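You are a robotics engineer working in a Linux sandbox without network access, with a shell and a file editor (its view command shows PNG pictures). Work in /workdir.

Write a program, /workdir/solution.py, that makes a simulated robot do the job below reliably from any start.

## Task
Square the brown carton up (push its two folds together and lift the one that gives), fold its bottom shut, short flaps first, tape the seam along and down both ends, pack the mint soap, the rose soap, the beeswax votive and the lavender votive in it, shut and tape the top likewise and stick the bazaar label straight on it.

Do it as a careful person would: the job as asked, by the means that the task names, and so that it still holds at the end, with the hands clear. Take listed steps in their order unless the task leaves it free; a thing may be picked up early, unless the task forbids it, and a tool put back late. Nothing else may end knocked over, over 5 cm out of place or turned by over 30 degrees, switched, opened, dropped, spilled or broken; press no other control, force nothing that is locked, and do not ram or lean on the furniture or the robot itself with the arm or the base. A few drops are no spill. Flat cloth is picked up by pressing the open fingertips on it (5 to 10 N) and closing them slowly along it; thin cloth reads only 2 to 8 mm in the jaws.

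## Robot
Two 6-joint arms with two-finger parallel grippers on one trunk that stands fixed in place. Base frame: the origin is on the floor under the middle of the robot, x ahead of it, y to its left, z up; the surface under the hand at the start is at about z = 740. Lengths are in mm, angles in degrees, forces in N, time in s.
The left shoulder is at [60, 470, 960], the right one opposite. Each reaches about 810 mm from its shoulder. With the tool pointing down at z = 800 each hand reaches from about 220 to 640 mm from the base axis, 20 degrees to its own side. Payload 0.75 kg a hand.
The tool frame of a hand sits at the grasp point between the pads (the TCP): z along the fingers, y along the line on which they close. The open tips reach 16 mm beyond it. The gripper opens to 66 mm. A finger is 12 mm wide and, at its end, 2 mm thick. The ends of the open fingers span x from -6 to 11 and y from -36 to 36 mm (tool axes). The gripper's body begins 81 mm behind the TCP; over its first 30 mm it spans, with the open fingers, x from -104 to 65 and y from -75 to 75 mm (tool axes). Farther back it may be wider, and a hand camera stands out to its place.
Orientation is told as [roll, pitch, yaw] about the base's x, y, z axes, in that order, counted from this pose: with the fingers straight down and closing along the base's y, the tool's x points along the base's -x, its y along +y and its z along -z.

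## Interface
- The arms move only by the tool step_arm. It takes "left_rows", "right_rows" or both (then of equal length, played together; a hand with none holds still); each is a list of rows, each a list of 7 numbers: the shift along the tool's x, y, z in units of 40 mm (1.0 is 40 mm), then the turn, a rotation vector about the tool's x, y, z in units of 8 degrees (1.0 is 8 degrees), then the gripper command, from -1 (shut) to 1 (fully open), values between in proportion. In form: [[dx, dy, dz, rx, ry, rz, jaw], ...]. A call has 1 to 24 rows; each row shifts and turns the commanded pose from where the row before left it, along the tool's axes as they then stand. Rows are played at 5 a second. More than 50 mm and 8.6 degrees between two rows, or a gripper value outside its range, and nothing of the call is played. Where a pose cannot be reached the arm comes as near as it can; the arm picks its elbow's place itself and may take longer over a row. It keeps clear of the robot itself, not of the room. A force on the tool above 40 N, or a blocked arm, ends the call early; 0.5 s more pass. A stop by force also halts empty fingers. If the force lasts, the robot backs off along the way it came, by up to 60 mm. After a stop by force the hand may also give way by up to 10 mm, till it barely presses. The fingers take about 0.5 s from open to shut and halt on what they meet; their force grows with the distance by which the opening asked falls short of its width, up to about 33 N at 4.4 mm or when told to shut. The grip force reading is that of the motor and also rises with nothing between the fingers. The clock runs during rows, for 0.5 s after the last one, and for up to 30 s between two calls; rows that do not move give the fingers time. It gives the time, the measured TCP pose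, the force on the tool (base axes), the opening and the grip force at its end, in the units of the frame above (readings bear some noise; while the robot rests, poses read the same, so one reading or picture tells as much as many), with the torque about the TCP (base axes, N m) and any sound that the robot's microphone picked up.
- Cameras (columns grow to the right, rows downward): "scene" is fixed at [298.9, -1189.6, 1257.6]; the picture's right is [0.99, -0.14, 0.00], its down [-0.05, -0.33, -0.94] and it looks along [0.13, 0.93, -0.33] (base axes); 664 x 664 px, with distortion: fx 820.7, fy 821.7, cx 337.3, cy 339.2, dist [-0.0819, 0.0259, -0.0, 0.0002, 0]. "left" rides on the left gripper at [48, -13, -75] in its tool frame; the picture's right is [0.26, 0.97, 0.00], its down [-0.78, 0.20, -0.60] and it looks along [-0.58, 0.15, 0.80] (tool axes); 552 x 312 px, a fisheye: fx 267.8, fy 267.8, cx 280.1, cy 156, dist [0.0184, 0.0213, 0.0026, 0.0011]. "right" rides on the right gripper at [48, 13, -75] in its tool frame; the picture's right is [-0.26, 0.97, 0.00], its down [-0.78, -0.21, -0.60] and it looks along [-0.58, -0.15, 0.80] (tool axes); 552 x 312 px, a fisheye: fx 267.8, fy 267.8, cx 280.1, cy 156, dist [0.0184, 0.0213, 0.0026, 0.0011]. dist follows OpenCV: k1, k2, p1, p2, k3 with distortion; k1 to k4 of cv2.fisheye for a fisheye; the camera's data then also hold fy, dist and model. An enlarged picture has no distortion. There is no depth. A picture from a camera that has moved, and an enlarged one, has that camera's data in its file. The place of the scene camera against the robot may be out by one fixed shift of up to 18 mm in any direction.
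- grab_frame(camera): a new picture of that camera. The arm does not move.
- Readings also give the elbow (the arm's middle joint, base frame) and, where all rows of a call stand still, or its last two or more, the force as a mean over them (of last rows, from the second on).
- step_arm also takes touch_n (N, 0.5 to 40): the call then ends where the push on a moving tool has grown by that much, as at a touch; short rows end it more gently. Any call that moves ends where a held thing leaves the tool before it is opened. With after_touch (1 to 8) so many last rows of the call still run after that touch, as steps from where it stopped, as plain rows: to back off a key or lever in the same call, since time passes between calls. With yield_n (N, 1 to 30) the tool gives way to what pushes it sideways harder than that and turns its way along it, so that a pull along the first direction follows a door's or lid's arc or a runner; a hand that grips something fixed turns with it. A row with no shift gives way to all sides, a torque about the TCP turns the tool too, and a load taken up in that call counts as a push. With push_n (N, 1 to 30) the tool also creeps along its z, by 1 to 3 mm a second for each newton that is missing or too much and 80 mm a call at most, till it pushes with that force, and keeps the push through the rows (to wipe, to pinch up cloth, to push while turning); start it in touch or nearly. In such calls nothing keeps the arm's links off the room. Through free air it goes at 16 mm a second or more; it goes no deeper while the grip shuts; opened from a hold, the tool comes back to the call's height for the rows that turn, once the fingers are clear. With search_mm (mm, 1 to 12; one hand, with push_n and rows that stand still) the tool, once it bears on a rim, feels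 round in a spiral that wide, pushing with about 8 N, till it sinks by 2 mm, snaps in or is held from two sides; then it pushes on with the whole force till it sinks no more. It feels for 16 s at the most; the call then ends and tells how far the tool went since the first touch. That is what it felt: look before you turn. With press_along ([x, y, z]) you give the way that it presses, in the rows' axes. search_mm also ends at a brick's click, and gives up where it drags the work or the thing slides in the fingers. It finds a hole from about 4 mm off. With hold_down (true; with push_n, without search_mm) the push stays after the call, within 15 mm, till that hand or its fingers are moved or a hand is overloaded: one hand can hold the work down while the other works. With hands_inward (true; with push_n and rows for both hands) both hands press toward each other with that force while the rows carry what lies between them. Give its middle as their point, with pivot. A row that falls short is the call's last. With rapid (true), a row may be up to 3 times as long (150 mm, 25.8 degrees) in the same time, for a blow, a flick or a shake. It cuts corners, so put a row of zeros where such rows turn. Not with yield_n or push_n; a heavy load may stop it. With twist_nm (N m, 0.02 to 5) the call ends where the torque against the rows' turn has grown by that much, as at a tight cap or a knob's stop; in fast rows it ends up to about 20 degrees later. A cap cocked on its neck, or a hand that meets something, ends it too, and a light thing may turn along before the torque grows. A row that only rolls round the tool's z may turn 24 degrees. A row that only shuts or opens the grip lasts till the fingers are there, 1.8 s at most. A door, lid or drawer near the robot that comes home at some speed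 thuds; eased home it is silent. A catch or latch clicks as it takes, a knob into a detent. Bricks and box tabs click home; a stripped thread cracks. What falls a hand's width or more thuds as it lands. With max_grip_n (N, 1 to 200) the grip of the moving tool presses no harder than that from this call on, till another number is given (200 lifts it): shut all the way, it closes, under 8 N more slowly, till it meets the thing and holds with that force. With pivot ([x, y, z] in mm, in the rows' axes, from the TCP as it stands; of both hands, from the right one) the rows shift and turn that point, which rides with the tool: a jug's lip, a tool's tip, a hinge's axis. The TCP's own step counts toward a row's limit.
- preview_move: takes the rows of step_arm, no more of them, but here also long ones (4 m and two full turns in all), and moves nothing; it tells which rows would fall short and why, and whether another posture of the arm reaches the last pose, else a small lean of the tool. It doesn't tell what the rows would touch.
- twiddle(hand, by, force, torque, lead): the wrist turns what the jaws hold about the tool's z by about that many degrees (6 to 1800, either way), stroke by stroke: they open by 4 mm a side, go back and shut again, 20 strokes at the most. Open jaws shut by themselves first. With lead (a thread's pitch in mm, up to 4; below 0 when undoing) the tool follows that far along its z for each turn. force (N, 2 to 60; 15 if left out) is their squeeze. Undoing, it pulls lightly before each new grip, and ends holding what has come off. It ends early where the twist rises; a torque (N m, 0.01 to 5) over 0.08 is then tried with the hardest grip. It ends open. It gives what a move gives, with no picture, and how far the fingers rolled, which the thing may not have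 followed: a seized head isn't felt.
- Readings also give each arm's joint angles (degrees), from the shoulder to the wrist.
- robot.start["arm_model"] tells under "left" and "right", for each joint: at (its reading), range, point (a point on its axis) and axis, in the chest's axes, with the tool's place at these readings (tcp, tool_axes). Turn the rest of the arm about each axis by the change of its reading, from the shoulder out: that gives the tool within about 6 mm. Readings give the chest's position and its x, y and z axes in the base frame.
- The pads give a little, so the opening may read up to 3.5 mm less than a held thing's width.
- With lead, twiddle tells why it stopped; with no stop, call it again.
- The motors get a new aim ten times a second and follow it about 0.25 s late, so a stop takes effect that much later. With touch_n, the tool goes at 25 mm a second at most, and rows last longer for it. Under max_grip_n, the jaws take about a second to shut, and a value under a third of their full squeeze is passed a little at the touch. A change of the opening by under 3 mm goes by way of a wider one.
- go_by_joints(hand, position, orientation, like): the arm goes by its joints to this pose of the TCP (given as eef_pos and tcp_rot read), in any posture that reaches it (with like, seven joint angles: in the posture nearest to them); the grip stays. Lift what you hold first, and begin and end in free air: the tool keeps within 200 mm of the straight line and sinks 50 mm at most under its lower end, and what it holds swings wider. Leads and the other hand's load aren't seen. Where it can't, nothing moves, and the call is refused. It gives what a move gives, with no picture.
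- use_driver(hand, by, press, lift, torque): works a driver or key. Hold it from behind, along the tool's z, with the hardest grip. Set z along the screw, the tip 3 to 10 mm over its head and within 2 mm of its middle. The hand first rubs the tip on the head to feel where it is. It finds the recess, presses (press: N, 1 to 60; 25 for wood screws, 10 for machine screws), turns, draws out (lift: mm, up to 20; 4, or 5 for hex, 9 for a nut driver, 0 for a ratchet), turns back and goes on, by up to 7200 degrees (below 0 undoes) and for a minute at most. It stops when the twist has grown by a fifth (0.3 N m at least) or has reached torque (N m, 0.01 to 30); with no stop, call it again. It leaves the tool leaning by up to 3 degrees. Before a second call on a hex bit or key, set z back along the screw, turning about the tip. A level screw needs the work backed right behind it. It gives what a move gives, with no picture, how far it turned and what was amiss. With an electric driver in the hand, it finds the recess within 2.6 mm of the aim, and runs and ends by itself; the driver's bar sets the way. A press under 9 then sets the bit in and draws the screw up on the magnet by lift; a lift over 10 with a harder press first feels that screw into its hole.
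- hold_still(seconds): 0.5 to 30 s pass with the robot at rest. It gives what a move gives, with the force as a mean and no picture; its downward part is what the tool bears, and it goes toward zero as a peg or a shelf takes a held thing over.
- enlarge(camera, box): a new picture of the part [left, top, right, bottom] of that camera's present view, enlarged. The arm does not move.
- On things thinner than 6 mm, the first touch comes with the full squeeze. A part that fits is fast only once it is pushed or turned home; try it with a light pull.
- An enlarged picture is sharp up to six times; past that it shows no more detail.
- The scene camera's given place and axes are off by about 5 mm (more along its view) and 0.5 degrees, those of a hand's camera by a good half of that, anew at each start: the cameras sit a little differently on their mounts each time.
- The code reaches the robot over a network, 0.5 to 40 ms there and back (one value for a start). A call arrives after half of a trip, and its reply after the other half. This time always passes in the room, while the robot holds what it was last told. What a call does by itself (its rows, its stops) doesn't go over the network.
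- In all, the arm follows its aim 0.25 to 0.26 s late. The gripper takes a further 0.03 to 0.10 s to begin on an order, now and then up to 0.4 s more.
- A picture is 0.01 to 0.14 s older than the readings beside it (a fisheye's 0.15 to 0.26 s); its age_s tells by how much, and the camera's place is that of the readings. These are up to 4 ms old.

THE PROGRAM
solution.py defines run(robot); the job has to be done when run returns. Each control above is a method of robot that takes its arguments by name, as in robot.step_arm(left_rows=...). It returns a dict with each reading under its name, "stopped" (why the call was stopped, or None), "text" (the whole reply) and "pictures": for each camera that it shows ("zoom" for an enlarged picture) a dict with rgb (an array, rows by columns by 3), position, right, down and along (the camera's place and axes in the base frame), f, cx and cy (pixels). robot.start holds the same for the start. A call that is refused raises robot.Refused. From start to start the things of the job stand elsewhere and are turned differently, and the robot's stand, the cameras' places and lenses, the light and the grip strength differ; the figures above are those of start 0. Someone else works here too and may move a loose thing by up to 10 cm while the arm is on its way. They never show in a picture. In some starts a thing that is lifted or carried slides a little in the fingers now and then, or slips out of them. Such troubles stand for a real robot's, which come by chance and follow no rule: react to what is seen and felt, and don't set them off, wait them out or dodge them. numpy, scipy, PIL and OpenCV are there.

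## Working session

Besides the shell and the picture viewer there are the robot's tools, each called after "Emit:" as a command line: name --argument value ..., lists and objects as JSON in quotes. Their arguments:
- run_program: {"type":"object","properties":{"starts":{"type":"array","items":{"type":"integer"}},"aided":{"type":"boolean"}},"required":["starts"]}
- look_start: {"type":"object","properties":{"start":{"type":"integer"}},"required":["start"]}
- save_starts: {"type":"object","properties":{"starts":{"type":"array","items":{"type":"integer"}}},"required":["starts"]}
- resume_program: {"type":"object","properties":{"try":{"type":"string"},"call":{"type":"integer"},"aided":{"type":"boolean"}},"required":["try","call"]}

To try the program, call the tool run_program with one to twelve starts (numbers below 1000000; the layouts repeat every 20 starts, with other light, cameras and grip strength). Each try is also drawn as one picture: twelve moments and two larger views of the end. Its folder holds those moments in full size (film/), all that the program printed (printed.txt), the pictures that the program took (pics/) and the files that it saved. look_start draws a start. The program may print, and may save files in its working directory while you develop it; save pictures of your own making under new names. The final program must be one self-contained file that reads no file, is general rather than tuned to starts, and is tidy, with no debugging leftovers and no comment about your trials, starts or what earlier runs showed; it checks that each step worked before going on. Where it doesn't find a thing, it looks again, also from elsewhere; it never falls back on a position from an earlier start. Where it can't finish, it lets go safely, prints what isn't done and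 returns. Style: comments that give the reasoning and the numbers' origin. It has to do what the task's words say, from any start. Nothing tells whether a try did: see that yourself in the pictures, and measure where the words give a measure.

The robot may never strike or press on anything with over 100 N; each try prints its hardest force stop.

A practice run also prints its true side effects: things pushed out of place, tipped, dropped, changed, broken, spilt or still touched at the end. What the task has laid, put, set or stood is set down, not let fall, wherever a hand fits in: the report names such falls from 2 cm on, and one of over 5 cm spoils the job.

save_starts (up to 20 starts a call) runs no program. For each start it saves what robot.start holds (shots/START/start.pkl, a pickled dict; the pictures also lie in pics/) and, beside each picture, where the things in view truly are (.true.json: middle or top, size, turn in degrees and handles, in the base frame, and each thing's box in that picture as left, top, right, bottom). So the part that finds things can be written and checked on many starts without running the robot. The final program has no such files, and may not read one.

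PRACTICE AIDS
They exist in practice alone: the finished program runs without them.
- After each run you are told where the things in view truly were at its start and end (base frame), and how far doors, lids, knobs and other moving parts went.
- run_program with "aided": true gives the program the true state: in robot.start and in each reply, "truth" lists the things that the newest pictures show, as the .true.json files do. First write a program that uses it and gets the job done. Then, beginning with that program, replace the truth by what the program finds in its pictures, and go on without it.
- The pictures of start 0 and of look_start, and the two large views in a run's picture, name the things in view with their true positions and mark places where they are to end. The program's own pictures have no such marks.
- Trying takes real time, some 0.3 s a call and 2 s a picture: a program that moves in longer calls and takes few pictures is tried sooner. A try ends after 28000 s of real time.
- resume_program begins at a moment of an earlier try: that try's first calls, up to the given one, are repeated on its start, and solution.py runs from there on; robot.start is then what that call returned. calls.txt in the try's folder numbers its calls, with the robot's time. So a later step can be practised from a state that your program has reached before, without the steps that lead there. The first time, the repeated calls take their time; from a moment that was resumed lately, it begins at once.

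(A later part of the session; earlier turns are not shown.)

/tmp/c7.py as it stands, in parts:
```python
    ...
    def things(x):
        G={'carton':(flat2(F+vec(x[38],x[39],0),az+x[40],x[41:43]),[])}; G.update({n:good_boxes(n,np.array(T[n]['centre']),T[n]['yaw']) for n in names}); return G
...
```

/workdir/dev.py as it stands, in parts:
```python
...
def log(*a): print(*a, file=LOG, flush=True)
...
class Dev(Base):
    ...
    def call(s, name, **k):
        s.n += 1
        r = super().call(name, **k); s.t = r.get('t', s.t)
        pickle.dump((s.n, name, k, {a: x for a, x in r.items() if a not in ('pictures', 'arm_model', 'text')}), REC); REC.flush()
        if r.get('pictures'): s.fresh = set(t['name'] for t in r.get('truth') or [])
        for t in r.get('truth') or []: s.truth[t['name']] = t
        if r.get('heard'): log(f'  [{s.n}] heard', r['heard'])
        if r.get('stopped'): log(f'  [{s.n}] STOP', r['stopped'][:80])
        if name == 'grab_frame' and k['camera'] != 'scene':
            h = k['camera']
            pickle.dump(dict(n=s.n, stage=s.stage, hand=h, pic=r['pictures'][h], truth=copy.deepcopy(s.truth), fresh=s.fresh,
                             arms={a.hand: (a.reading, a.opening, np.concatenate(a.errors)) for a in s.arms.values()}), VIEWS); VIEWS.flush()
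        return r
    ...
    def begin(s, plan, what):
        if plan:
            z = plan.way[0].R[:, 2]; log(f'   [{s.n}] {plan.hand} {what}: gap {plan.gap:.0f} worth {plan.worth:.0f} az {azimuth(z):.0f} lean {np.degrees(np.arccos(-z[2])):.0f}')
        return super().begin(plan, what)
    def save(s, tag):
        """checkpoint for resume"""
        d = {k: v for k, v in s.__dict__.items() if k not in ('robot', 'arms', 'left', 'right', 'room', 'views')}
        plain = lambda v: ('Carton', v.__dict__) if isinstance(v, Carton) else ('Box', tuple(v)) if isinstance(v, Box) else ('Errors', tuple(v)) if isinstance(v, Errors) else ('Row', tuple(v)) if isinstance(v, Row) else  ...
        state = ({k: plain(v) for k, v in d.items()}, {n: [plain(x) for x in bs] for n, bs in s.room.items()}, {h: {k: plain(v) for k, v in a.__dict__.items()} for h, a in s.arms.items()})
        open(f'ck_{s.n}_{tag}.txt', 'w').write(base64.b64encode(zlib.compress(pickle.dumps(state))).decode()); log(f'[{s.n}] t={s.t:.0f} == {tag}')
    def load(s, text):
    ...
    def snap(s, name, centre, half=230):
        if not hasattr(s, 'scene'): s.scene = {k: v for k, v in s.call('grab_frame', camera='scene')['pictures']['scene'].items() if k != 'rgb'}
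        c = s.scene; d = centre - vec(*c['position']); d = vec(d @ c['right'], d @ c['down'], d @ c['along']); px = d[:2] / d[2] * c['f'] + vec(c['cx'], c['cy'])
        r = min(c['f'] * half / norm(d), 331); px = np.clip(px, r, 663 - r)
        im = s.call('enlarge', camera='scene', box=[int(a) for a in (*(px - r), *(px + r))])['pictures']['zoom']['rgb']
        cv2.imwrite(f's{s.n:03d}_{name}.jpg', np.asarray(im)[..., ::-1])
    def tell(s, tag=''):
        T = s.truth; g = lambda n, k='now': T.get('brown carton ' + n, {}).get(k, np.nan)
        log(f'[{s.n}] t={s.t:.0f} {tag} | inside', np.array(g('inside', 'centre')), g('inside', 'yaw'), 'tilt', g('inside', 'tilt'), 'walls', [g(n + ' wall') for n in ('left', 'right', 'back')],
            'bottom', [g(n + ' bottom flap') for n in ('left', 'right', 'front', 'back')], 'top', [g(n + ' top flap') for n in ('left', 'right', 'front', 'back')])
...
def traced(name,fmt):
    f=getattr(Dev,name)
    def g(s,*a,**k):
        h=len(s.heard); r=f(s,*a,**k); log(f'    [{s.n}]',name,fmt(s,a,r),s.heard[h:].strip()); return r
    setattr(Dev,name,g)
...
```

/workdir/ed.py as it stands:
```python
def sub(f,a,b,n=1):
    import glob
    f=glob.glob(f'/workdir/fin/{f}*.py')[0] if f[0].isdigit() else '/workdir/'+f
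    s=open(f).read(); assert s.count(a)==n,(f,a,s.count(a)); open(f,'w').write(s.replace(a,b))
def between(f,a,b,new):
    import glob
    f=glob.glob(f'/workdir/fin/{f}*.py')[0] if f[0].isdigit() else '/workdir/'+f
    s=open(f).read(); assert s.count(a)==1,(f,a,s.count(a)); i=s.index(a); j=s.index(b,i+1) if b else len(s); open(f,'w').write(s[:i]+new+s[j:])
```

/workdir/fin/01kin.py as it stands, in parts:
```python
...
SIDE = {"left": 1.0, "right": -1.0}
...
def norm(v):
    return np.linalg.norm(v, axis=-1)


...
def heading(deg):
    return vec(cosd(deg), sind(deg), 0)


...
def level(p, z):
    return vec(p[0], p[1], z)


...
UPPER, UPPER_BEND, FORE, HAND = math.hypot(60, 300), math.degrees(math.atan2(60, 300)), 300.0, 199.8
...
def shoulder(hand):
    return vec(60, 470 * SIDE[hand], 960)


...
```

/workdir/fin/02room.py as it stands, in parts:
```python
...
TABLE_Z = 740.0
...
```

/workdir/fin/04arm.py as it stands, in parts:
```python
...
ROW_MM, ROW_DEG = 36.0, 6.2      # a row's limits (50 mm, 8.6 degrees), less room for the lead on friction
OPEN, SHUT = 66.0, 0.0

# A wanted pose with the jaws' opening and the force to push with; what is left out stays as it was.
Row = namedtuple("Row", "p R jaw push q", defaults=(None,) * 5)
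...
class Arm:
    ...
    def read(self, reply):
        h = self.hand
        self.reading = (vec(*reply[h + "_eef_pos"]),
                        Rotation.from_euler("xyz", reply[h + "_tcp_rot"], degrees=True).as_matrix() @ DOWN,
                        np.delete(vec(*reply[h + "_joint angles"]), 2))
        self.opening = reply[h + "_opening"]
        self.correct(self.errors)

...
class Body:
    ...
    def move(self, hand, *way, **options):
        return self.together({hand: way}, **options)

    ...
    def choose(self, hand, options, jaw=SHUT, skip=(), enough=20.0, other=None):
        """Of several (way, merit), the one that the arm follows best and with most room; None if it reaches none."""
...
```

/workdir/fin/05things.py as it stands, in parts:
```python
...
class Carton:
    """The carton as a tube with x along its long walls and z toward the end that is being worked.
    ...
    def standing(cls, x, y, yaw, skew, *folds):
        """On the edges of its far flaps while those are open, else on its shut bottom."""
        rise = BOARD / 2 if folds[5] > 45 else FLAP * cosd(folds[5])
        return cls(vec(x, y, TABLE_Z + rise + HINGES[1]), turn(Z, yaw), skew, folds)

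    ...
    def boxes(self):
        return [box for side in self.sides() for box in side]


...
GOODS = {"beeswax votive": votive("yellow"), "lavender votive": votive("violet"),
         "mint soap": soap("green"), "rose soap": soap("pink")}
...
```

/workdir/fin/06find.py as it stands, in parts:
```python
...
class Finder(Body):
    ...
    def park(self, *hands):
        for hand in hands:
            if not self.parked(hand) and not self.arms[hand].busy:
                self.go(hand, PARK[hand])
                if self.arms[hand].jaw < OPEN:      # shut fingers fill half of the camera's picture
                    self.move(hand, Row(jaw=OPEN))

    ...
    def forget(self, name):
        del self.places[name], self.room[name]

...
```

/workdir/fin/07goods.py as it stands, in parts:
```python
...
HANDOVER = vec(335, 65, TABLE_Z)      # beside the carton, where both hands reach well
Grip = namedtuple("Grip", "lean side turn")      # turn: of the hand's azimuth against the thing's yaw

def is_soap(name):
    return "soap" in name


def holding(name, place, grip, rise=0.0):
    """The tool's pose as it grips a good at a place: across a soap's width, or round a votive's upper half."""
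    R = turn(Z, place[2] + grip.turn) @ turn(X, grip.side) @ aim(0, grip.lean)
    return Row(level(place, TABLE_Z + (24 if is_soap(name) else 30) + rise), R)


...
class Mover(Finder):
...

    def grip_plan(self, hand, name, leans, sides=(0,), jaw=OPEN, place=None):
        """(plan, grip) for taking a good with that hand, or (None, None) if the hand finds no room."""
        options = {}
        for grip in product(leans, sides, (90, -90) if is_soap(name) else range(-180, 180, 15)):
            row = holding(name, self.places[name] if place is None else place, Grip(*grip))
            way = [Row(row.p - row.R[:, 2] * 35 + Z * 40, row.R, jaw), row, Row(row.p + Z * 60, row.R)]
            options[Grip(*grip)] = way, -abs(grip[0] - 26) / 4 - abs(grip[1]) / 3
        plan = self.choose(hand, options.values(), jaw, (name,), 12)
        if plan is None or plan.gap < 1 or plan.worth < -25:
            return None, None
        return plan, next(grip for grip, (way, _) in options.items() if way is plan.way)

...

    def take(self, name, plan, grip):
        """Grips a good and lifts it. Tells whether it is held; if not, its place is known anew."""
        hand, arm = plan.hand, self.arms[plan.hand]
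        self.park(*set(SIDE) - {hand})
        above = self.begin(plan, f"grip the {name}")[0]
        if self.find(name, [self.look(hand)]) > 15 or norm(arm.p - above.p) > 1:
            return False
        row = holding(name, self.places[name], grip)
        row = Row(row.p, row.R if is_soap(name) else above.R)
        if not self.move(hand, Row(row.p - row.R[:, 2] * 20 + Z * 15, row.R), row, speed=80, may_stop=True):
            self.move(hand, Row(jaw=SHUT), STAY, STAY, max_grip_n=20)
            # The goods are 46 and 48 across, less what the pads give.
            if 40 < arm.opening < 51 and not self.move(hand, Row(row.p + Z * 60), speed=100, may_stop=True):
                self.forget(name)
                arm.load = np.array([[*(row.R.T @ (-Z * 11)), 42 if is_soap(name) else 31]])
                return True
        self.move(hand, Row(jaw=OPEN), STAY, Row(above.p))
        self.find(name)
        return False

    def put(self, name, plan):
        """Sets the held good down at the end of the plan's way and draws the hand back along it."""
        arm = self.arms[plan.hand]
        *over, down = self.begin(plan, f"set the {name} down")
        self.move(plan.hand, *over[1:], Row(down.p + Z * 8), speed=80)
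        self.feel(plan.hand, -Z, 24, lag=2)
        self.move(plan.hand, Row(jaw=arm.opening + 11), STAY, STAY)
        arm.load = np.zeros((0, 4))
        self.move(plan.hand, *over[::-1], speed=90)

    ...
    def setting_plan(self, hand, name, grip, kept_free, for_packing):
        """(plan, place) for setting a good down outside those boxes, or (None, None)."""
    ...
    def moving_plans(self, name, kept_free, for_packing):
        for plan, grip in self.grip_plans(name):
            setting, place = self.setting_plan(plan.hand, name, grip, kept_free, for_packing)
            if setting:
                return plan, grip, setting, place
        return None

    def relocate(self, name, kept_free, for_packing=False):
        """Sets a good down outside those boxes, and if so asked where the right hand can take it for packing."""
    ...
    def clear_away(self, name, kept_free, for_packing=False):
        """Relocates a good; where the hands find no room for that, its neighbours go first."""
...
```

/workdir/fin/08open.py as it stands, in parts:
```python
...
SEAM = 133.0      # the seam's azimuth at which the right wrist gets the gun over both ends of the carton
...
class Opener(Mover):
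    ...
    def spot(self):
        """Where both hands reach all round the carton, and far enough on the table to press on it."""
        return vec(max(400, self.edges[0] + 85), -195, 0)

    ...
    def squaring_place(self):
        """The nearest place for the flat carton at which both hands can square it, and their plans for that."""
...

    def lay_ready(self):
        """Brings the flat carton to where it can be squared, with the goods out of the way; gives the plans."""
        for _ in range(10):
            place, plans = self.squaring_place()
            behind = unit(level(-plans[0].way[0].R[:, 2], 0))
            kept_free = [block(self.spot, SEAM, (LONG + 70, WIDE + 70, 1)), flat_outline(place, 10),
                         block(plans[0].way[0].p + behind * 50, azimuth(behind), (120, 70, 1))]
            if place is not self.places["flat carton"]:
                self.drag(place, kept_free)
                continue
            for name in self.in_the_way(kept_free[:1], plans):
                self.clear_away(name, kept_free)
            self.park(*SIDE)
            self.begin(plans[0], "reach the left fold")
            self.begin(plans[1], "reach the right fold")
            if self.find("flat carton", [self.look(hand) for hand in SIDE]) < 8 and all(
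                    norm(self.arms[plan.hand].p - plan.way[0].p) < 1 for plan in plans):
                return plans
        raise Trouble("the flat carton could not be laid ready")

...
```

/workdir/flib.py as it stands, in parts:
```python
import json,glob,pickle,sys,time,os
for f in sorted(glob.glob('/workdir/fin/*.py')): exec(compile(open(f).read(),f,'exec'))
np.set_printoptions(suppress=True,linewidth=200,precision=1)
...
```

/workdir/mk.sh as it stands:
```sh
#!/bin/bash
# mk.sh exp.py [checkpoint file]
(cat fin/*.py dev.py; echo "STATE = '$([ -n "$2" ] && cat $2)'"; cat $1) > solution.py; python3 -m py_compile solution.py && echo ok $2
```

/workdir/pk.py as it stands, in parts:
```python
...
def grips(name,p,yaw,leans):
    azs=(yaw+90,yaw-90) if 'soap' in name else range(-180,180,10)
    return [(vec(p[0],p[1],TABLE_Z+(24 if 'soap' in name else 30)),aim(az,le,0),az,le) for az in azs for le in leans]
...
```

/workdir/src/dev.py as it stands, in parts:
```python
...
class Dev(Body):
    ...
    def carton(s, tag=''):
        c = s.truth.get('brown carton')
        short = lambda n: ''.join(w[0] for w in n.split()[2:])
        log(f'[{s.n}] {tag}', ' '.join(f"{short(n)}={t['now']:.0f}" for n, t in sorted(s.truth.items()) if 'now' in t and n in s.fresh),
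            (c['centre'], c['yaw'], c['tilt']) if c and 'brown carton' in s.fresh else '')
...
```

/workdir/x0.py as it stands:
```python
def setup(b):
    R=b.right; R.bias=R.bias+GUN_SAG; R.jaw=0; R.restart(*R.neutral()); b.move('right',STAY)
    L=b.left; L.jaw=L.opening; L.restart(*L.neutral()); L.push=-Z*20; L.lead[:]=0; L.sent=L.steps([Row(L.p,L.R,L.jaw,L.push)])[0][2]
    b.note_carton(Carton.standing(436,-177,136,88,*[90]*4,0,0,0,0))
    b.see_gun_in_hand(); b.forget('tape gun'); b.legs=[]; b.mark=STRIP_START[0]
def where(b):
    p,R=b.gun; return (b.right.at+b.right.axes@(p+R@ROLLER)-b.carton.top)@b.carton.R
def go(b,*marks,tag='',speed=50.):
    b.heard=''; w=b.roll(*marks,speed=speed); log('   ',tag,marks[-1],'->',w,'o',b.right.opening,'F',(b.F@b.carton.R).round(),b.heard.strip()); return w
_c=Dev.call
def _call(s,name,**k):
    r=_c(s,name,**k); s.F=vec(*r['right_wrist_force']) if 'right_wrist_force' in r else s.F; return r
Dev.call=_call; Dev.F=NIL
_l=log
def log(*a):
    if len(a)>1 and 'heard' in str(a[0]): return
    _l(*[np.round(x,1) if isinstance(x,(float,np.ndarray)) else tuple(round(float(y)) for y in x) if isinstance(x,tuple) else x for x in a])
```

```bash
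cd /workdir; python3 - <<'E'
from ed import *
sub('07','''Grip = namedtuple("Grip", "lean side turn")      # turn: of the hand's azimuth against the thing's yaw''',
'''# The hand's lean forward and sideways, its azimuth against the thing's yaw, and how far past the middle it grips.
Grip = namedtuple("Grip", "lean side turn beyond")''')
sub('07','''    return Row(level(place, TABLE_Z + (24 if is_soap(name) else 30) + rise), R)''',
'''    return Row(level(place, TABLE_Z + (24 if is_soap(name) else 30) + rise) + heading(place[2] + grip.turn) * grip.beyond, R)''')
between('07',"    def grip_plan(self","    def take(self",'''    def grip_plan(self, hand, name, leans, odd=False, place=None):
        """(plan, grip) for taking a good with that hand, or (None, None) if the hand finds no room.

        Odd grips lean sideways, go off a soap's middle and open the jaws less, to get by other things.
        """
        options, jaw = {}, 59 if odd else OPEN
        turns, beyond = ((90, -90), (0, -16, 16)) if is_soap(name) else (range(-180, 180, 10 if odd else 15), (0,))
        for grip in product(leans, range(-30, 31, 10) if odd else (0,), turns, beyond if odd else (0,)):
            row = holding(name, self.places[name] if place is None else place, grip := Grip(*grip))
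            if norm(row.p - row.R[:, 2] * HAND - shoulder(hand)) < UPPER + FORE:
                way = [Row(row.p - row.R[:, 2] * 35 + Z * 40, row.R, jaw), row, Row(row.p + Z * 60, row.R)]
                options[grip] = way, -abs(grip.lean - 26) / 6 - abs(grip.side) / 4 - abs(grip.beyond) / 8
        plan = self.choose(hand, options.values(), jaw, (name,), 12)
        if plan is None or plan.gap < (-4 if odd else 3) or plan.worth < -25:
            return None, None
        return plan, next(grip for grip, (way, _) in options.items() if way is plan.way)

    def grip_plans(self, name):
        """The hands' ways to take a good: the plain ones, best first, and then the odd ones."""
        for leans, odd in ((15, 28, 40), False), (range(0, 65, 8), True):
            found = [pair for hand in SIDE if (pair := self.grip_plan(hand, name, leans, odd))[0]]
            yield from sorted(found, key=lambda pair: -pair[0].worth)

''')
sub('07','''            if 40 < arm.opening < 51 and not self.move(hand, Row(row.p + Z * 60), speed=100, may_stop=True):
                self.forget(name)
                arm.load = np.array([[*(row.R.T @ (-Z * 11)), 42 if is_soap(name) else 31]])
                return True
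''','''            arm.load = np.array([[*(row.R.T @ (level(self.places[name], TABLE_Z + 15) - row.p)), 42 if is_soap(name) else 31]])
            if 40 < arm.opening < 56 and not self.move(hand, Row(row.p + Z * 60), speed=100, may_stop=True):
                self.forget(name)
                return True
        arm.load = NO_LOAD
''')
sub('07',"            # The goods are 46 and 48 across, less what the pads give.\n            arm.load","            arm.load")
sub('07',"            if 40 < arm.opening < 56","            # The goods are 46 and 48 across: less as the pads give, more if held aslant.\n            if 40 < arm.opening < 56")
sub('07',"setting, place = self.setting_plan(plan.hand, name, grip, kept_free, for_packing)","# Held aslant, a good turns square to the pads.\n            setting, place = self.setting_plan(plan.hand, name, grip._replace(side=0), kept_free, for_packing)")
sub('04',"OPEN, SHUT = 66.0, 0.0\n","OPEN, SHUT = 66.0, 0.0\nNO_LOAD = np.zeros((0, 4))      # a load is a list of balls in the tool's frame\n")
import re,glob
for f in glob.glob('fin/*.py'):
    s=open(f).read(); s=s.replace("np.zeros((0, 4))","NO_LOAD").replace("NO_LOAD = NO_LOAD","NO_LOAD = np.zeros((0, 4))"); open(f,'w').write(s)
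sub('08','''    def lay_ready(self):''','''    def hemmed_in(self):
        """The goods that no hand could take well once the carton stands on its spot."""
        flat = self.room.pop("flat carton")
        self.room["carton"] = Carton.standing(*self.spot[:2], SEAM, 90, 0, -30, 0, -30, 90, 90, 90, 90).boxes()
        best = {name: next(self.grip_plans(name), [None])[0] for name in GOODS}
        self.room["flat carton"] = flat
        del self.room["carton"]
        return [name for name, plan in best.items() if plan is None or plan.gap < 8]

    def lay_ready(self):''')
sub('08','''                self.clear_away(name, kept_free)
            self.park(*SIDE)
''','''                self.clear_away(name, kept_free)
            for name in set(self.hemmed_in()) - tried:
                tried.add(name)
                self.relocate(name, kept_free)
            self.park(*SIDE)
''')
sub('08','''        for _ in range(10):
            place, plans = self.squaring_place()''','''        tried = set()
        for _ in range(10):
            place, plans = self.squaring_place()''')
sub('08',"for name in set(self.hemmed_in()) - tried:","for name in sorted(set(self.hemmed_in()) - tried):")
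E
(python3 dry.py 0 1 3 4 6 7 8 10 11 12 > /tmp/d1.txt 2>&1 & python3 dry.py 13 14 15 16 17 18 19 5 9 > /tmp/d2.txt 2>&1; wait) & sleep 570; cat /tmp/d1.txt /tmp/d2.txt | sed 's/ votive//g; s/ soap//g; s/ the / /g'
```

```text
0 40s sim 906 MOVE mint | r:set mint down:6/-9 | MOVE rose | MOVE bees | r:set beeswax down:3/-13 | MOVE lave | r:set lavender down:3/-1
1 35s sim 904 MOVE lave | MOVE rose | l:reach left fold:2/1 | MOVE mint | r:set mint down:6/-9 | MOVE bees | r:set beeswax down:3/-12 | MOVE lave | r:set lavender down:3/-1
3 42s sim 922 MOVE mint | r:set rose down:5/-7 | MOVE rose | MOVE mint | r:set mint down:6/-9 | MOVE rose | r:set beeswax down:3/-13 | MOVE lave | r:set lavender down:3/-1
4 36s sim 904 MOVE mint | MOVE lave | MOVE rose | MOVE rose | MOVE bees | r:set beeswax down:3/-10 | r:set lavender down:3/-1
6 31s sim 858 MOVE mint | r:set mint down:2/-15 | MOVE rose | r:set beeswax down:3/-13
7 32s sim 905 r:grip tape gun:27/-6 | r:lay tape gun down:45/-6 | MOVE mint | r:set mint down:6/-9 | MOVE rose | MOVE bees | r:set beeswax down:3/-13 | MOVE lave | r:set lavender down:3/-1 | l:back carton:-12/-45 | r:grip tape gun:27/-6 | r:lay tape gun down:45/-6
8 45s sim 940 MOVE bees | l:reach left fold:2/-5 | r:grip tape gun:27/-5 | MOVE bees | MOVE mint | r:set mint down:6/-9 | MOVE rose | MOVE bees | r:set beeswax down:3/-12 | MOVE lave | r:set lavender down:3/-2 | r:grip tape gun:27/-5
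10 31s sim 847 l:reach left fold:3/0 | r:set mint down:6/-10 | MOVE rose | r:grip beeswax:3/-2 | MOVE bees | r:set beeswax down:3/-13 | r:set lavender down:3/-2
11 26s sim 858 r:reach right fold:1/-3 | r:set mint down:6/-10 | MOVE rose | r:set beeswax down:5/-15 | MOVE lave | r:set lavender down:3/-1
12 33s sim 893 l:grip lavender:-0/-17 | MOVE lave | MOVE mint | r:set mint down:2/-15 | MOVE rose | r:set rose down:2/-2 | MOVE bees | r:set beeswax down:5/-15 | r:set lavender down:3/-2
13 46s sim 964 l:grip lavender:3/-7 | MOVE lave | MOVE rose | MOVE lave | MOVE bees | MOVE mint | r:set mint down:6/-9 | MOVE rose | MOVE bees | r:set beeswax down:3/-12 | MOVE lave | r:set lavender down:3/-2
14 40s sim 940 MOVE mint | MOVE lave | MOVE bees | MOVE mint | r:set mint down:6/-9 | MOVE rose | MOVE bees | r:set beeswax down:3/-12 | MOVE lave | r:set lavender down:3/-2
15 64s sim 875 r:drag carton:24/-31 | MOVE mint | MOVE mint | MOVE rose | [square carton 31s] | r:grip mint:4/2 | r:set mint down:6/-9 | MOVE rose | r:set beeswax down:3/-13 | MOVE lave | r:set lavender down:3/-1 | TROUBLE stick label on: left arm finds no way to [ 395. -141.  970.]
16 37s sim 908 MOVE mint | MOVE mint | r:set mint down:6/-9 | MOVE rose | MOVE bees | r:set beeswax down:3/-12 | MOVE lave | r:set lavender down:3/-2
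17 39s sim 901 MOVE lave | MOVE mint | r:set mint down:6/-9 | MOVE rose | MOVE bees | r:set beeswax down:3/-12 | MOVE lave | r:set lavender down:3/-2
18 40s sim 911 MOVE mint | MOVE rose | MOVE mint | r:set mint down:6/-9 | MOVE rose | MOVE bees | r:set beeswax down:3/-12 | r:grip lavender:4/1
19 45s sim 940 MOVE mint | MOVE lave | MOVE mint | l:reach left fold:2/1 | MOVE mint | r:set mint down:6/-9 | MOVE bees | MOVE rose | r:set beeswax down:3/-13 | MOVE lave | r:set lavender down:3/-2
5 29s sim 873 MOVE bees | l:reach left fold:2/1 | r:set mint down:6/-10 | MOVE rose | MOVE bees | r:set beeswax down:3/-13
9 31s sim 868 MOVE lave | r:set mint down:6/-10 | MOVE rose | r:set beeswax down:3/-13 | r:set lavender down:3/-1
```

```bash
cd /workdir
cat > all.py <<'E'
@guarded
def run(b):
    steps=b.steps(); first=getattr(b,'done',0)
    for i,(what,step) in list(enumerate(steps))[first:]:
        b.stage=what; step(); b.done=i+1; b.__dict__.pop('gun_fit',None)
        if i in (1,3,4,6,10,11,12): b.tell(what)
        if i in (4,10,12,13): b.snap(what[-6:].replace(' ',''),b.carton.p+Z*20,200)
        b.save(str(i))
traced('lay_strip',lambda s,a,r:r)
traced('press_wall',lambda s,a,r:r)
E
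python3 - <<'E'
from ed import *
sub('dev.py',"        if r.get('heard'): log(f'  [{s.n}] heard', r['heard'])","        if set((r.get('heard') or 'rip').split(', ')) - {'rip'}: log(f'  [{s.n}] heard', r['heard'])")
sub('dev.py',"        if plan:\n","        if plan and (plan.gap < 3 or plan.worth < -16 or what.startswith('set')):\n")
sub('dev.py',"; log(f'[{s.n}] t={s.t:.0f} == {tag}')","")
sub('dev.py',"s.heard[h:].strip())","s.heard[h:].count('rip') if name!='lay_strip' else '')")
E
./mk.sh all.py
```

```text
ok
```

Emit:
run_program --starts '[0,2,5,9,12]' --aided true

```text
start 0: the program ran to its end; ended at 421 s after 176 calls; force stops 0; side effects: none; picture: runs/079_start0/film.png
truly, at the start (base frame, mm): mint soap middle [352.0, 87.0, 753.0], turned 80.0 degrees; brown carton inside top [429.0, -99.0, 818.0], turned -97.0 degrees; rose soap middle [454.0, 107.0, 753.0], turned 168.0 degrees; beeswax votive middle [385.0, 200.0, 758.0], turned 64.0 degrees; lavender votive middle [567.0, 69.0, 758.0], turned 111.0 degrees; bazaar label middle [561.0, 187.0, 815.0], turned -75.0 degrees; brown carton back bottom flap middle [366.0, -242.0, 751.0], turned to 0.0 degrees (shut 90.0, open 0.0); brown carton front bottom flap middle [385.0, -93.0, 742.0], turned to 0.0 degrees (shut 90.0, open 0.0); brown carton left bottom flap middle [393.0, -59.0, 748.0], turned to 0.0 degrees (shut 90.0, open 0.0); brown carton right bottom flap middle [365.0, -277.0, 744.0], turned to -0.0 degrees (shut 90.0, open 0.0); brown carton back wall middle [454.0, -253.0, 751.0], turned to 178.0 degrees (shut 90.0, open 0.0); brown carton left wall middle [477.0, -70.0, 748.0], turned to 2.0 degrees (shut 90.0, open 0.0); brown carton right wall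 middle [449.0, -288.0, 744.0], turned to 2.0 degrees (shut 90.0, open 0.0); label feeder middle [586.0, 194.0, 777.0], turned -75.0 degrees; brown carton back top flap middle [542.0, -265.0, 751.0], turned to 0.0 degrees (shut 90.0, open 0.0); brown carton left top flap middle [562.0, -81.0, 748.0], turned to 0.0 degrees (shut 90.0, open 0.0)
truly, at the end (base frame, mm): brown carton middle [246.0, -116.0, 866.0], turned -58.0 degrees; mint soap middle [352.0, 87.0, 753.0], turned 80.0 degrees; brown carton inside top [311.0, -76.0, 911.0], turned -58.0 degrees; rose soap middle [455.0, 109.0, 753.0], turned 168.0 degrees; beeswax votive middle [385.0, 200.0, 758.0], turned 64.0 degrees; lavender votive middle [571.0, 76.0, 758.0], turned 112.0 degrees; bazaar label middle [561.0, 187.0, 815.0], turned -75.0 degrees; brown carton front bottom flap middle [245.0, -117.0, 955.0], turned to -1.3 degrees (shut 90.0, open 0.0); brown carton right bottom flap middle [361.0, -154.0, 944.0], turned to 35.8 degrees (shut 90.0, open 0.0); brown carton back bottom flap middle [380.0, -40.0, 955.0], turned to -1.2 degrees (shut 90.0, open 0.0); brown carton left bottom flap middle [272.0, -17.0, 914.0], turned to 89.4 degrees (shut 90.0, open 0.0); brown carton right wall middle [372.0, -173.0, 866.0], turned to 87.4 degrees (shut 90.0, open 0.0); brown carton left wall middle [253.0, 17.0, 866.0], turned to 87.4 degrees (shut 90.0, open 0.0); brown carton back wall middle [379.0, -40.0, 866.0], turned to 92.6 degrees (shut 90.0, open 0.0); brown carton front top flap middle [246.0, -116.0, 778.0], turned to -0.3 degrees (shut 90.0, open 0.0); brown carton right top flap middle [372.0, -173.0, 782.0], turned to -0.0 degrees (shut 90.0, open 0.0)
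truly, parts that move: brown carton back bottom flap turns from 90 (shut) to 0 (open) degrees: 0 at the start, -2 to 0 on the way, -1.2 at the end; brown carton front bottom flap turns from 90 (shut) to 0 (open) degrees: 0 at the start, -1.5 to 0 on the way, -1.3 at the end; brown carton left bottom flap turns from 90 (shut) to 0 (open) degrees: 0 at the start, 0 to 172 on the way, 89.4 at the end; brown carton right bottom flap turns from 90 (shut) to 0 (open) degrees: -0 at the start, -0 to 66.2 on the way, 35.8 at the end; brown carton back wall turns from 90 (shut) to 0 (open) degrees: 178 at the start, 50.7 to 178 on the way, 92.6 at the end; brown carton left wall turns from 90 (shut) to 0 (open) degrees: 2 at the start, 2 to 129.3 on the way, 87.4 at the end; brown carton right wall turns from 90 (shut) to 0 (open) degrees: 2 at the start, 2 to 129.3 on the way, 87.4 at the end; brown carton back top flap turns from 90 (shut) to 0 (open) degrees: 0 at the start, 0 to 4.1 on the way, 0.4 at the end

start 2: the program ran to its end; ended at 451 s after 223 calls; force stops 1, the hardest at 40 N; side effects: bazaar carton back bottom is still touched; bazaar carton front bottom is still touched; bazaar carton right bottom is still touched; picture: runs/079_start2/film.png
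truly, at the start (base frame, mm): mint soap middle [350.0, 62.0, 753.0], turned 69.0 degrees; brown carton inside top [445.0, -126.0, 818.0], turned -109.0 degrees; rose soap middle [384.0, 198.0, 753.0], turned 153.0 degrees; beeswax votive middle [492.0, 93.0, 758.0], turned -67.0 degrees; lavender votive middle [605.0, 75.0, 758.0], turned 20.0 degrees; bazaar label middle [592.0, 201.0, 815.0], turned -86.0 degrees; brown carton front bottom flap middle [403.0, -112.0, 742.0], turned to 0.0 degrees (shut 90.0, open 0.0); brown carton left bottom flap middle [418.0, -80.0, 748.0], turned to 0.0 degrees (shut 90.0, open 0.0); brown carton back bottom flap middle [355.0, -254.0, 751.0], turned to 0.0 degrees (shut 90.0, open 0.0); brown carton left wall middle [498.0, -107.0, 748.0], turned to 2.0 degrees (shut 90.0, open 0.0); brown carton right bottom flap middle [347.0, -288.0, 744.0], turned to -0.0 degrees (shut 90.0, open 0.0); brown carton back wall middle [439.0, -282.0, 751.0], turned to 178.0 degrees (shut 90.0, open 0.0); brown carton right wall middle [428.0, -316.0, 744.0], turned to 2.0 degrees (shut 90.0, open 0.0); brown carton left top flap middle [579.0, -134.0, 748.0], turned to 0.0 degrees (shut 90.0, open 0.0); brown carton front top flap middle [571.0, -169.0, 742.0], turned to 0.0 degrees (shut 90.0, open 0.0); brown carton back top flap middle [523.0, -311.0, 751.0], turned to 0.0 degrees (shut 90.0, open 0.0)
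truly, at the end (base frame, mm): brown carton middle [379.0, -375.0, 866.0], turned 10.0 degrees; mint soap middle [350.0, 62.0, 753.0], turned 69.0 degrees; brown carton inside top [366.0, -299.0, 911.0], turned 10.0 degrees; rose soap middle [384.0, 198.0, 753.0], turned 153.0 degrees; beeswax votive middle [459.0, 137.0, 758.0], turned -53.0 degrees; lavender votive middle [605.0, 75.0, 758.0], turned 20.0 degrees; bazaar label middle [592.0, 201.0, 815.0], turned -86.0 degrees; brown carton back bottom flap middle [361.0, -236.0, 953.0], turned to 21.6 degrees (shut 90.0, open 0.0); brown carton back wall middle [359.0, -222.0, 867.0], turned to 92.6 degrees (shut 90.0, open 0.0); brown carton right bottom flap middle [441.0, -284.0, 911.0], turned to 93.8 degrees (shut 90.0, open 0.0); brown carton front bottom flap middle [373.0, -340.0, 931.0], turned to 68.5 degrees (shut 90.0, open 0.0); brown carton right wall middle [479.0, -279.0, 866.0], turned to 87.4 degrees (shut 90.0, open 0.0); brown carton left bottom flap middle [297.0, -313.0, 912.0], turned to 91.6 degrees (shut 90.0, open 0.0); brown carton back top flap middle [359.0, -221.0, 778.0], turned to -1.2 degrees (shut 90.0, open 0.0); brown carton left wall middle [259.0, -317.0, 867.0], turned to 87.4 degrees (shut 90.0, open 0.0); brown carton right top flap middle [479.0, -279.0, 782.0], turned to -0.0 degrees (shut 90.0, open 0.0)
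truly, parts that move: brown carton front bottom flap turns from 90 (shut) to 0 (open) degrees: 0 at the start, -1.6 to 72.5 on the way, 68.5 at the end; brown carton left bottom flap turns from 90 (shut) to 0 (open) degrees: 0 at the start, 0 to 172 on the way, 91.6 at the end; brown carton back bottom flap turns from 90 (shut) to 0 (open) degrees: 0 at the start, -2.5 to 24.4 on the way, 21.6 at the end; brown carton left wall turns from 90 (shut) to 0 (open) degrees: 2 at the start, 2 to 128.2 on the way, 87.4 at the end; brown carton right bottom flap turns from 90 (shut) to 0 (open) degrees: -0 at the start, -0 to 172 on the way, 93.8 at the end; brown carton back wall turns from 90 (shut) to 0 (open) degrees: 178 at the start, 51.8 to 178 on the way, 92.6 at the end; brown carton right wall turns from 90 (shut) to 0 (open) degrees: 2 at the start, 2 to 128.2 on the way, 87.4 at the end; brown carton left top flap turns from 90 (shut) to 0 (open) degrees: 0 at the start, 0 to 0 on the way, -0 at the end

start 5: the program ran to its end; ended at 534 s after 240 calls; force stops 0; side effects: none; picture: runs/079_start5/film.png
truly, at the start (base frame, mm): brown carton middle [430.0, -169.0, 742.0], turned -91.0 degrees; mint soap middle [305.0, 54.0, 753.0], turned 81.0 degrees; brown carton inside top [386.0, -168.0, 818.0], turned -91.0 degrees; rose soap middle [446.0, 185.0, 753.0], turned 91.0 degrees; beeswax votive middle [422.0, 37.0, 758.0], turned -78.0 degrees; lavender votive middle [557.0, -18.0, 758.0], turned 31.0 degrees; bazaar label middle [574.0, 112.0, 815.0], turned -99.0 degrees; brown carton left bottom flap middle [346.0, -132.0, 748.0], turned to 0.0 degrees (shut 90.0, open 0.0); brown carton front bottom flap middle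 [341.0, -167.0, 742.0], turned to 0.0 degrees (shut 90.0, open 0.0); brown carton left wall middle [431.0, -134.0, 748.0], turned to 2.0 degrees (shut 90.0, open 0.0); brown carton back bottom flap middle [338.0, -317.0, 751.0], turned to 0.0 degrees (shut 90.0, open 0.0); brown carton left top flap middle [516.0, -136.0, 748.0], turned to 0.0 degrees (shut 90.0, open 0.0); brown carton back wall middle [426.0, -319.0, 751.0], turned to 178.0 degrees (shut 90.0, open 0.0); brown carton front top flap middle [519.0, -172.0, 742.0], turned to 0.0 degrees (shut 90.0, open 0.0); label feeder middle [599.0, 108.0, 777.0], turned -99.0 degrees; brown carton right bottom flap middle [341.0, -352.0, 744.0], turned to -0.0 degrees (shut 90.0, open 0.0)
truly, at the end (base frame, mm): brown carton middle [418.0, -323.0, 866.0], turned 37.0 degrees; mint soap middle [305.0, 54.0, 753.0], turned 81.0 degrees; brown carton inside top [371.0, -262.0, 911.0], turned 37.0 degrees; rose soap middle [446.0, 185.0, 753.0], turned 91.0 degrees; beeswax votive middle [568.0, -639.0, 758.0], turned -112.0 degrees; lavender votive middle [562.0, 5.0, 758.0], turned 36.0 degrees; bazaar label middle [574.0, 112.0, 815.0], turned -99.0 degrees; brown carton back wall middle [330.0, -197.0, 866.0], turned to 92.6 degrees (shut 90.0, open 0.0); brown carton back bottom flap middle [332.0, -199.0, 955.0], turned to 4.6 degrees (shut 90.0, open 0.0); brown carton back top flap middle [330.0, -196.0, 778.0], turned to -0.5 degrees (shut 90.0, open 0.0); brown carton left bottom flap middle [316.0, -306.0, 911.0], turned to 92.3 degrees (shut 90.0, open 0.0); brown carton left wall middle [285.0, -327.0, 866.0], turned to 87.4 degrees (shut 90.0, open 0.0); brown carton right bottom flap middle [432.0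, -214.0, 911.0], turned to 92.2 degrees (shut 90.0, open 0.0); brown carton left top flap middle [285.0, -327.0, 781.0], turned to 1.1 degrees (shut 90.0, open 0.0); brown carton front bottom flap middle [403.0, -304.0, 946.0], turned to 39.7 degrees (shut 90.0, open 0.0); brown carton right wall middle [463.0, -192.0, 866.0], turned to 87.4 degrees (shut 90.0, open 0.0)
truly, parts that move: brown carton left bottom flap turns from 90 (shut) to 0 (open) degrees: 0 at the start, 0 to 171.8 on the way, 92.3 at the end; brown carton front bottom flap turns from 90 (shut) to 0 (open) degrees: 0 at the start, -2.1 to 70.8 on the way, 39.7 at the end; brown carton left wall turns from 90 (shut) to 0 (open) degrees: 2 at the start, 2 to 128.1 on the way, 87.4 at the end; brown carton back bottom flap turns from 90 (shut) to 0 (open) degrees: 0 at the start, -3.2 to 20.1 on the way, 4.6 at the end; brown carton left top flap turns from 90 (shut) to 0 (open) degrees: 0 at the start, 0 to 1.3 on the way, 1.1 at the end; brown carton back wall turns from 90 (shut) to 0 (open) degrees: 178 at the start, 51.9 to 178 on the way, 92.6 at the end; brown carton front top flap turns from 90 (shut) to 0 (open) degrees: 0 at the start, 0 to 1.2 on the way, 0.6 at the end; brown carton right bottom flap turns from 90 (shut) to 0 (open) degrees: -0 at the start, -0 to 168.8 on the way, 92.2 at the end

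start 9: the program ran to its end; ended at 1361 s after 700 calls; force stops 0; side effects: none; picture: runs/079_start9/film.png
truly, at the start (base frame, mm): brown carton middle [346.0, -242.0, 742.0], turned -87.0 degrees; mint soap middle [367.0, 30.0, 753.0], turned -105.0 degrees; brown carton inside top [302.0, -244.0, 818.0], turned -87.0 degrees; rose soap middle [467.0, 64.0, 753.0], turned 93.0 degrees; beeswax votive middle [345.0, 120.0, 758.0], turned -22.0 degrees; lavender votive middle [355.0, -53.0, 758.0], turned 12.0 degrees; bazaar label middle [586.0, -47.0, 815.0], turned -85.0 degrees; brown carton left wall middle [345.0, -207.0, 748.0], turned to 2.0 degrees (shut 90.0, open 0.0); brown carton left bottom flap middle [260.0, -211.0, 748.0], turned to 0.0 degrees (shut 90.0, open 0.0); brown carton left top flap middle [430.0, -203.0, 748.0], turned to 0.0 degrees (shut 90.0, open 0.0); brown carton front bottom flap middle [258.0, -246.0, 742.0], turned to 0.0 degrees (shut 90.0, open 0.0); brown carton front top flap middle [435.0, -238.0, 742.0], turned to 0.0 degrees (shut 90.0, open 0.0); brown carton back wall middle [353.0, -392.0, 751.0], turned to 178.0 degrees (shut 90.0, open 0.0); brown carton back bottom flap middle [264.0, -396.0, 751.0], turned to 0.0 degrees (shut 90.0, open 0.0); brown carton back top flap middle [442.0, -388.0, 751.0], turned to 0.0 degrees (shut 90.0, open 0.0); label feeder middle [612.0, -44.0, 777.0], turned -85.0 degrees
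truly, at the end (base frame, mm): brown carton middle [378.0, -162.0, 792.0], turned -51.0 degrees; bazaar label middle [586.0, -47.0, 815.0], turned -85.0 degrees; brown carton right top flap middle [366.0, -271.0, 840.0], turned to 89.4 degrees (shut 90.0, open 0.0); brown carton right wall middle [391.0, -299.0, 792.0], turned to 87.4 degrees (shut 90.0, open 0.0); brown carton right bottom flap middle [366.0, -271.0, 745.0], turned to 89.7 degrees (shut 90.0, open 0.0); brown carton back top flap middle [252.0, -272.0, 879.0], turned to -21.8 degrees (shut 90.0, open 0.0); brown carton front top flap middle [392.0, -151.0, 877.0], turned to -26.1 degrees (shut 90.0, open 0.0); brown carton back wall middle [263.0, -263.0, 792.0], turned to 92.6 degrees (shut 90.0, open 0.0); brown carton front bottom flap middle [349.0, -186.0, 742.0], turned to 90.0 degrees (shut 90.0, open 0.0); brown carton left top flap middle [276.0, -154.0, 839.0], turned to 89.5 degrees (shut 90.0, open 0.0); red tape gun middle [457.0, -602.0, 769.0], turned 25.0 degrees; brown carton left wall middle [250.0, -125.0, 792.0], turned to 87.4 degrees (shut 90.0, open 0.0); label feeder middle [612.0, -44.0, 777.0], turned -85.0 degrees
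truly, parts that move: brown carton left wall turns from 90 (shut) to 0 (open) degrees: 2 at the start, 2 to 126.4 on the way, 87.4 at the end; brown carton left bottom flap turns from 90 (shut) to 0 (open) degrees: 0 at the start, 0 to 167.1 on the way, 89.7 at the end; brown carton left top flap turns from 90 (shut) to 0 (open) degrees: 0 at the start, 0 to 164.6 on the way, 89.5 at the end; brown carton front bottom flap turns from 90 (shut) to 0 (open) degrees: 0 at the start, -2 to 90.5 on the way, 90 at the end; brown carton front top flap turns from 90 (shut) to 0 (open) degrees: 0 at the start, -56.2 to 10.8 on the way, -26.1 at the end; brown carton back wall turns from 90 (shut) to 0 (open) degrees: 178 at the start, 53.6 to 178 on the way, 92.6 at the end; brown carton back bottom flap turns from 90 (shut) to 0 (open) degrees: 0 at the start, -5.9 to 90.4 on the way, 90 at the end; brown carton back top flap turns from 90 (shut) to 0 (open) degrees: 0 at the start, -49.5 to 7.4 on the way, -21.8 at the end

start 12: the program ran to its end; ended at 937 s after 489 calls; force stops 0; side effects: none; picture: runs/079_start12/film.png
truly, at the start (base frame, mm): brown carton middle [460.0, -100.0, 742.0], turned -90.0 degrees; mint soap middle [523.0, 79.0, 753.0], turned 117.0 degrees; brown carton inside top [415.0, -100.0, 818.0], turned -90.0 degrees; rose soap middle [494.0, 236.0, 753.0], turned -41.0 degrees; beeswax votive middle [345.0, 150.0, 758.0], turned 126.0 degrees; lavender votive middle [619.0, 51.0, 758.0], turned 103.0 degrees; bazaar label middle [625.0, 170.0, 815.0], turned -90.0 degrees; brown carton left bottom flap middle [375.0, -65.0, 748.0], turned to 0.0 degrees (shut 90.0, open 0.0); brown carton front bottom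 flap middle [371.0, -100.0, 742.0], turned to 0.0 degrees (shut 90.0, open 0.0); brown carton left wall middle [460.0, -65.0, 748.0], turned to 2.0 degrees (shut 90.0, open 0.0); brown carton back bottom flap middle [371.0, -250.0, 751.0], turned to 0.0 degrees (shut 90.0, open 0.0); brown carton back wall middle [460.0, -250.0, 751.0], turned to 178.0 degrees (shut 90.0, open 0.0); brown carton left top flap middle [545.0, -65.0, 748.0], turned to 0.0 degrees (shut 90.0, open 0.0); brown carton front top flap middle [549.0, -100.0, 742.0], turned to 0.0 degrees (shut 90.0, open 0.0); brown carton back top flap middle [549.0, -250.0, 751.0], turned to 0.0 degrees (shut 90.0, open 0.0); label feeder middle [651.0, 170.0, 777.0], turned -90.0 degrees
truly, at the end (base frame, mm): brown carton middle [391.0, -208.0, 792.0], turned -42.0 degrees; mint soap middle [338.0, -226.0, 759.0], turned -16.0 degrees; brown carton inside top [339.0, -265.0, 748.0], turned -42.0 degrees; rose soap middle [348.0, -307.0, 760.0], turned 158.0 degrees; beeswax votive middle [385.0, -252.0, 764.0], turned 75.0 degrees; lavender votive middle [642.0, -18.0, 758.0], turned 108.0 degrees; bazaar label middle [625.0, 170.0, 815.0], turned -90.0 degrees; brown carton back top flap middle [283.0, -336.0, 879.0], turned to -21.2 degrees (shut 90.0, open 0.0); brown carton left top flap middle [259.0, -192.0, 877.0], turned to -0.0 degrees (shut 90.0, open 0.0); brown carton right top flap middle [425.0, -342.0, 877.0], turned to -0.0 degrees (shut 90.0, open 0.0); brown carton back wall middle [292.0, -326.0, 792.0], turned to 92.6 degrees (shut 90.0, open 0.0); brown carton front top flap middle [402.0, -195.0, 877.0], turned to -26.0 degrees (shut 90.0, open 0.0); brown carton left wall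 middle [259.0, -192.0, 792.0], turned to 87.4 degrees (shut 90.0, open 0.0); brown carton right wall middle [424.0, -342.0, 792.0], turned to 87.4 degrees (shut 90.0, open 0.0); brown carton back bottom flap middle [318.0, -298.0, 742.0], turned to 90.0 degrees (shut 90.0, open 0.0); brown carton left bottom flap middle [288.0, -216.0, 745.0], turned to 89.7 degrees (shut 90.0, open 0.0)
truly, parts that move: brown carton left bottom flap turns from 90 (shut) to 0 (open) degrees: 0 at the start, 0 to 171.3 on the way, 89.7 at the end; brown carton front bottom flap turns from 90 (shut) to 0 (open) degrees: 0 at the start, -1.5 to 90.4 on the way, 90 at the end; brown carton left wall turns from 90 (shut) to 0 (open) degrees: 2 at the start, 2 to 128.3 on the way, 87.4 at the end; brown carton back bottom flap turns from 90 (shut) to 0 (open) degrees: 0 at the start, -2.7 to 90.3 on the way, 90 at the end; brown carton back wall turns from 90 (shut) to 0 (open) degrees: 178 at the start, 51.7 to 178 on the way, 92.6 at the end; brown carton left top flap turns from 90 (shut) to 0 (open) degrees: 0 at the start, 0 to 0 on the way, -0 at the end; brown carton front top flap turns from 90 (shut) to 0 (open) degrees: 0 at the start, -65.4 to 10 on the way, -26 at the end; brown carton back top flap turns from 90 (shut) to 0 (open) degrees: 0 at the start, -50.1 to 7.9 on the way, -21.2 at the end
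```

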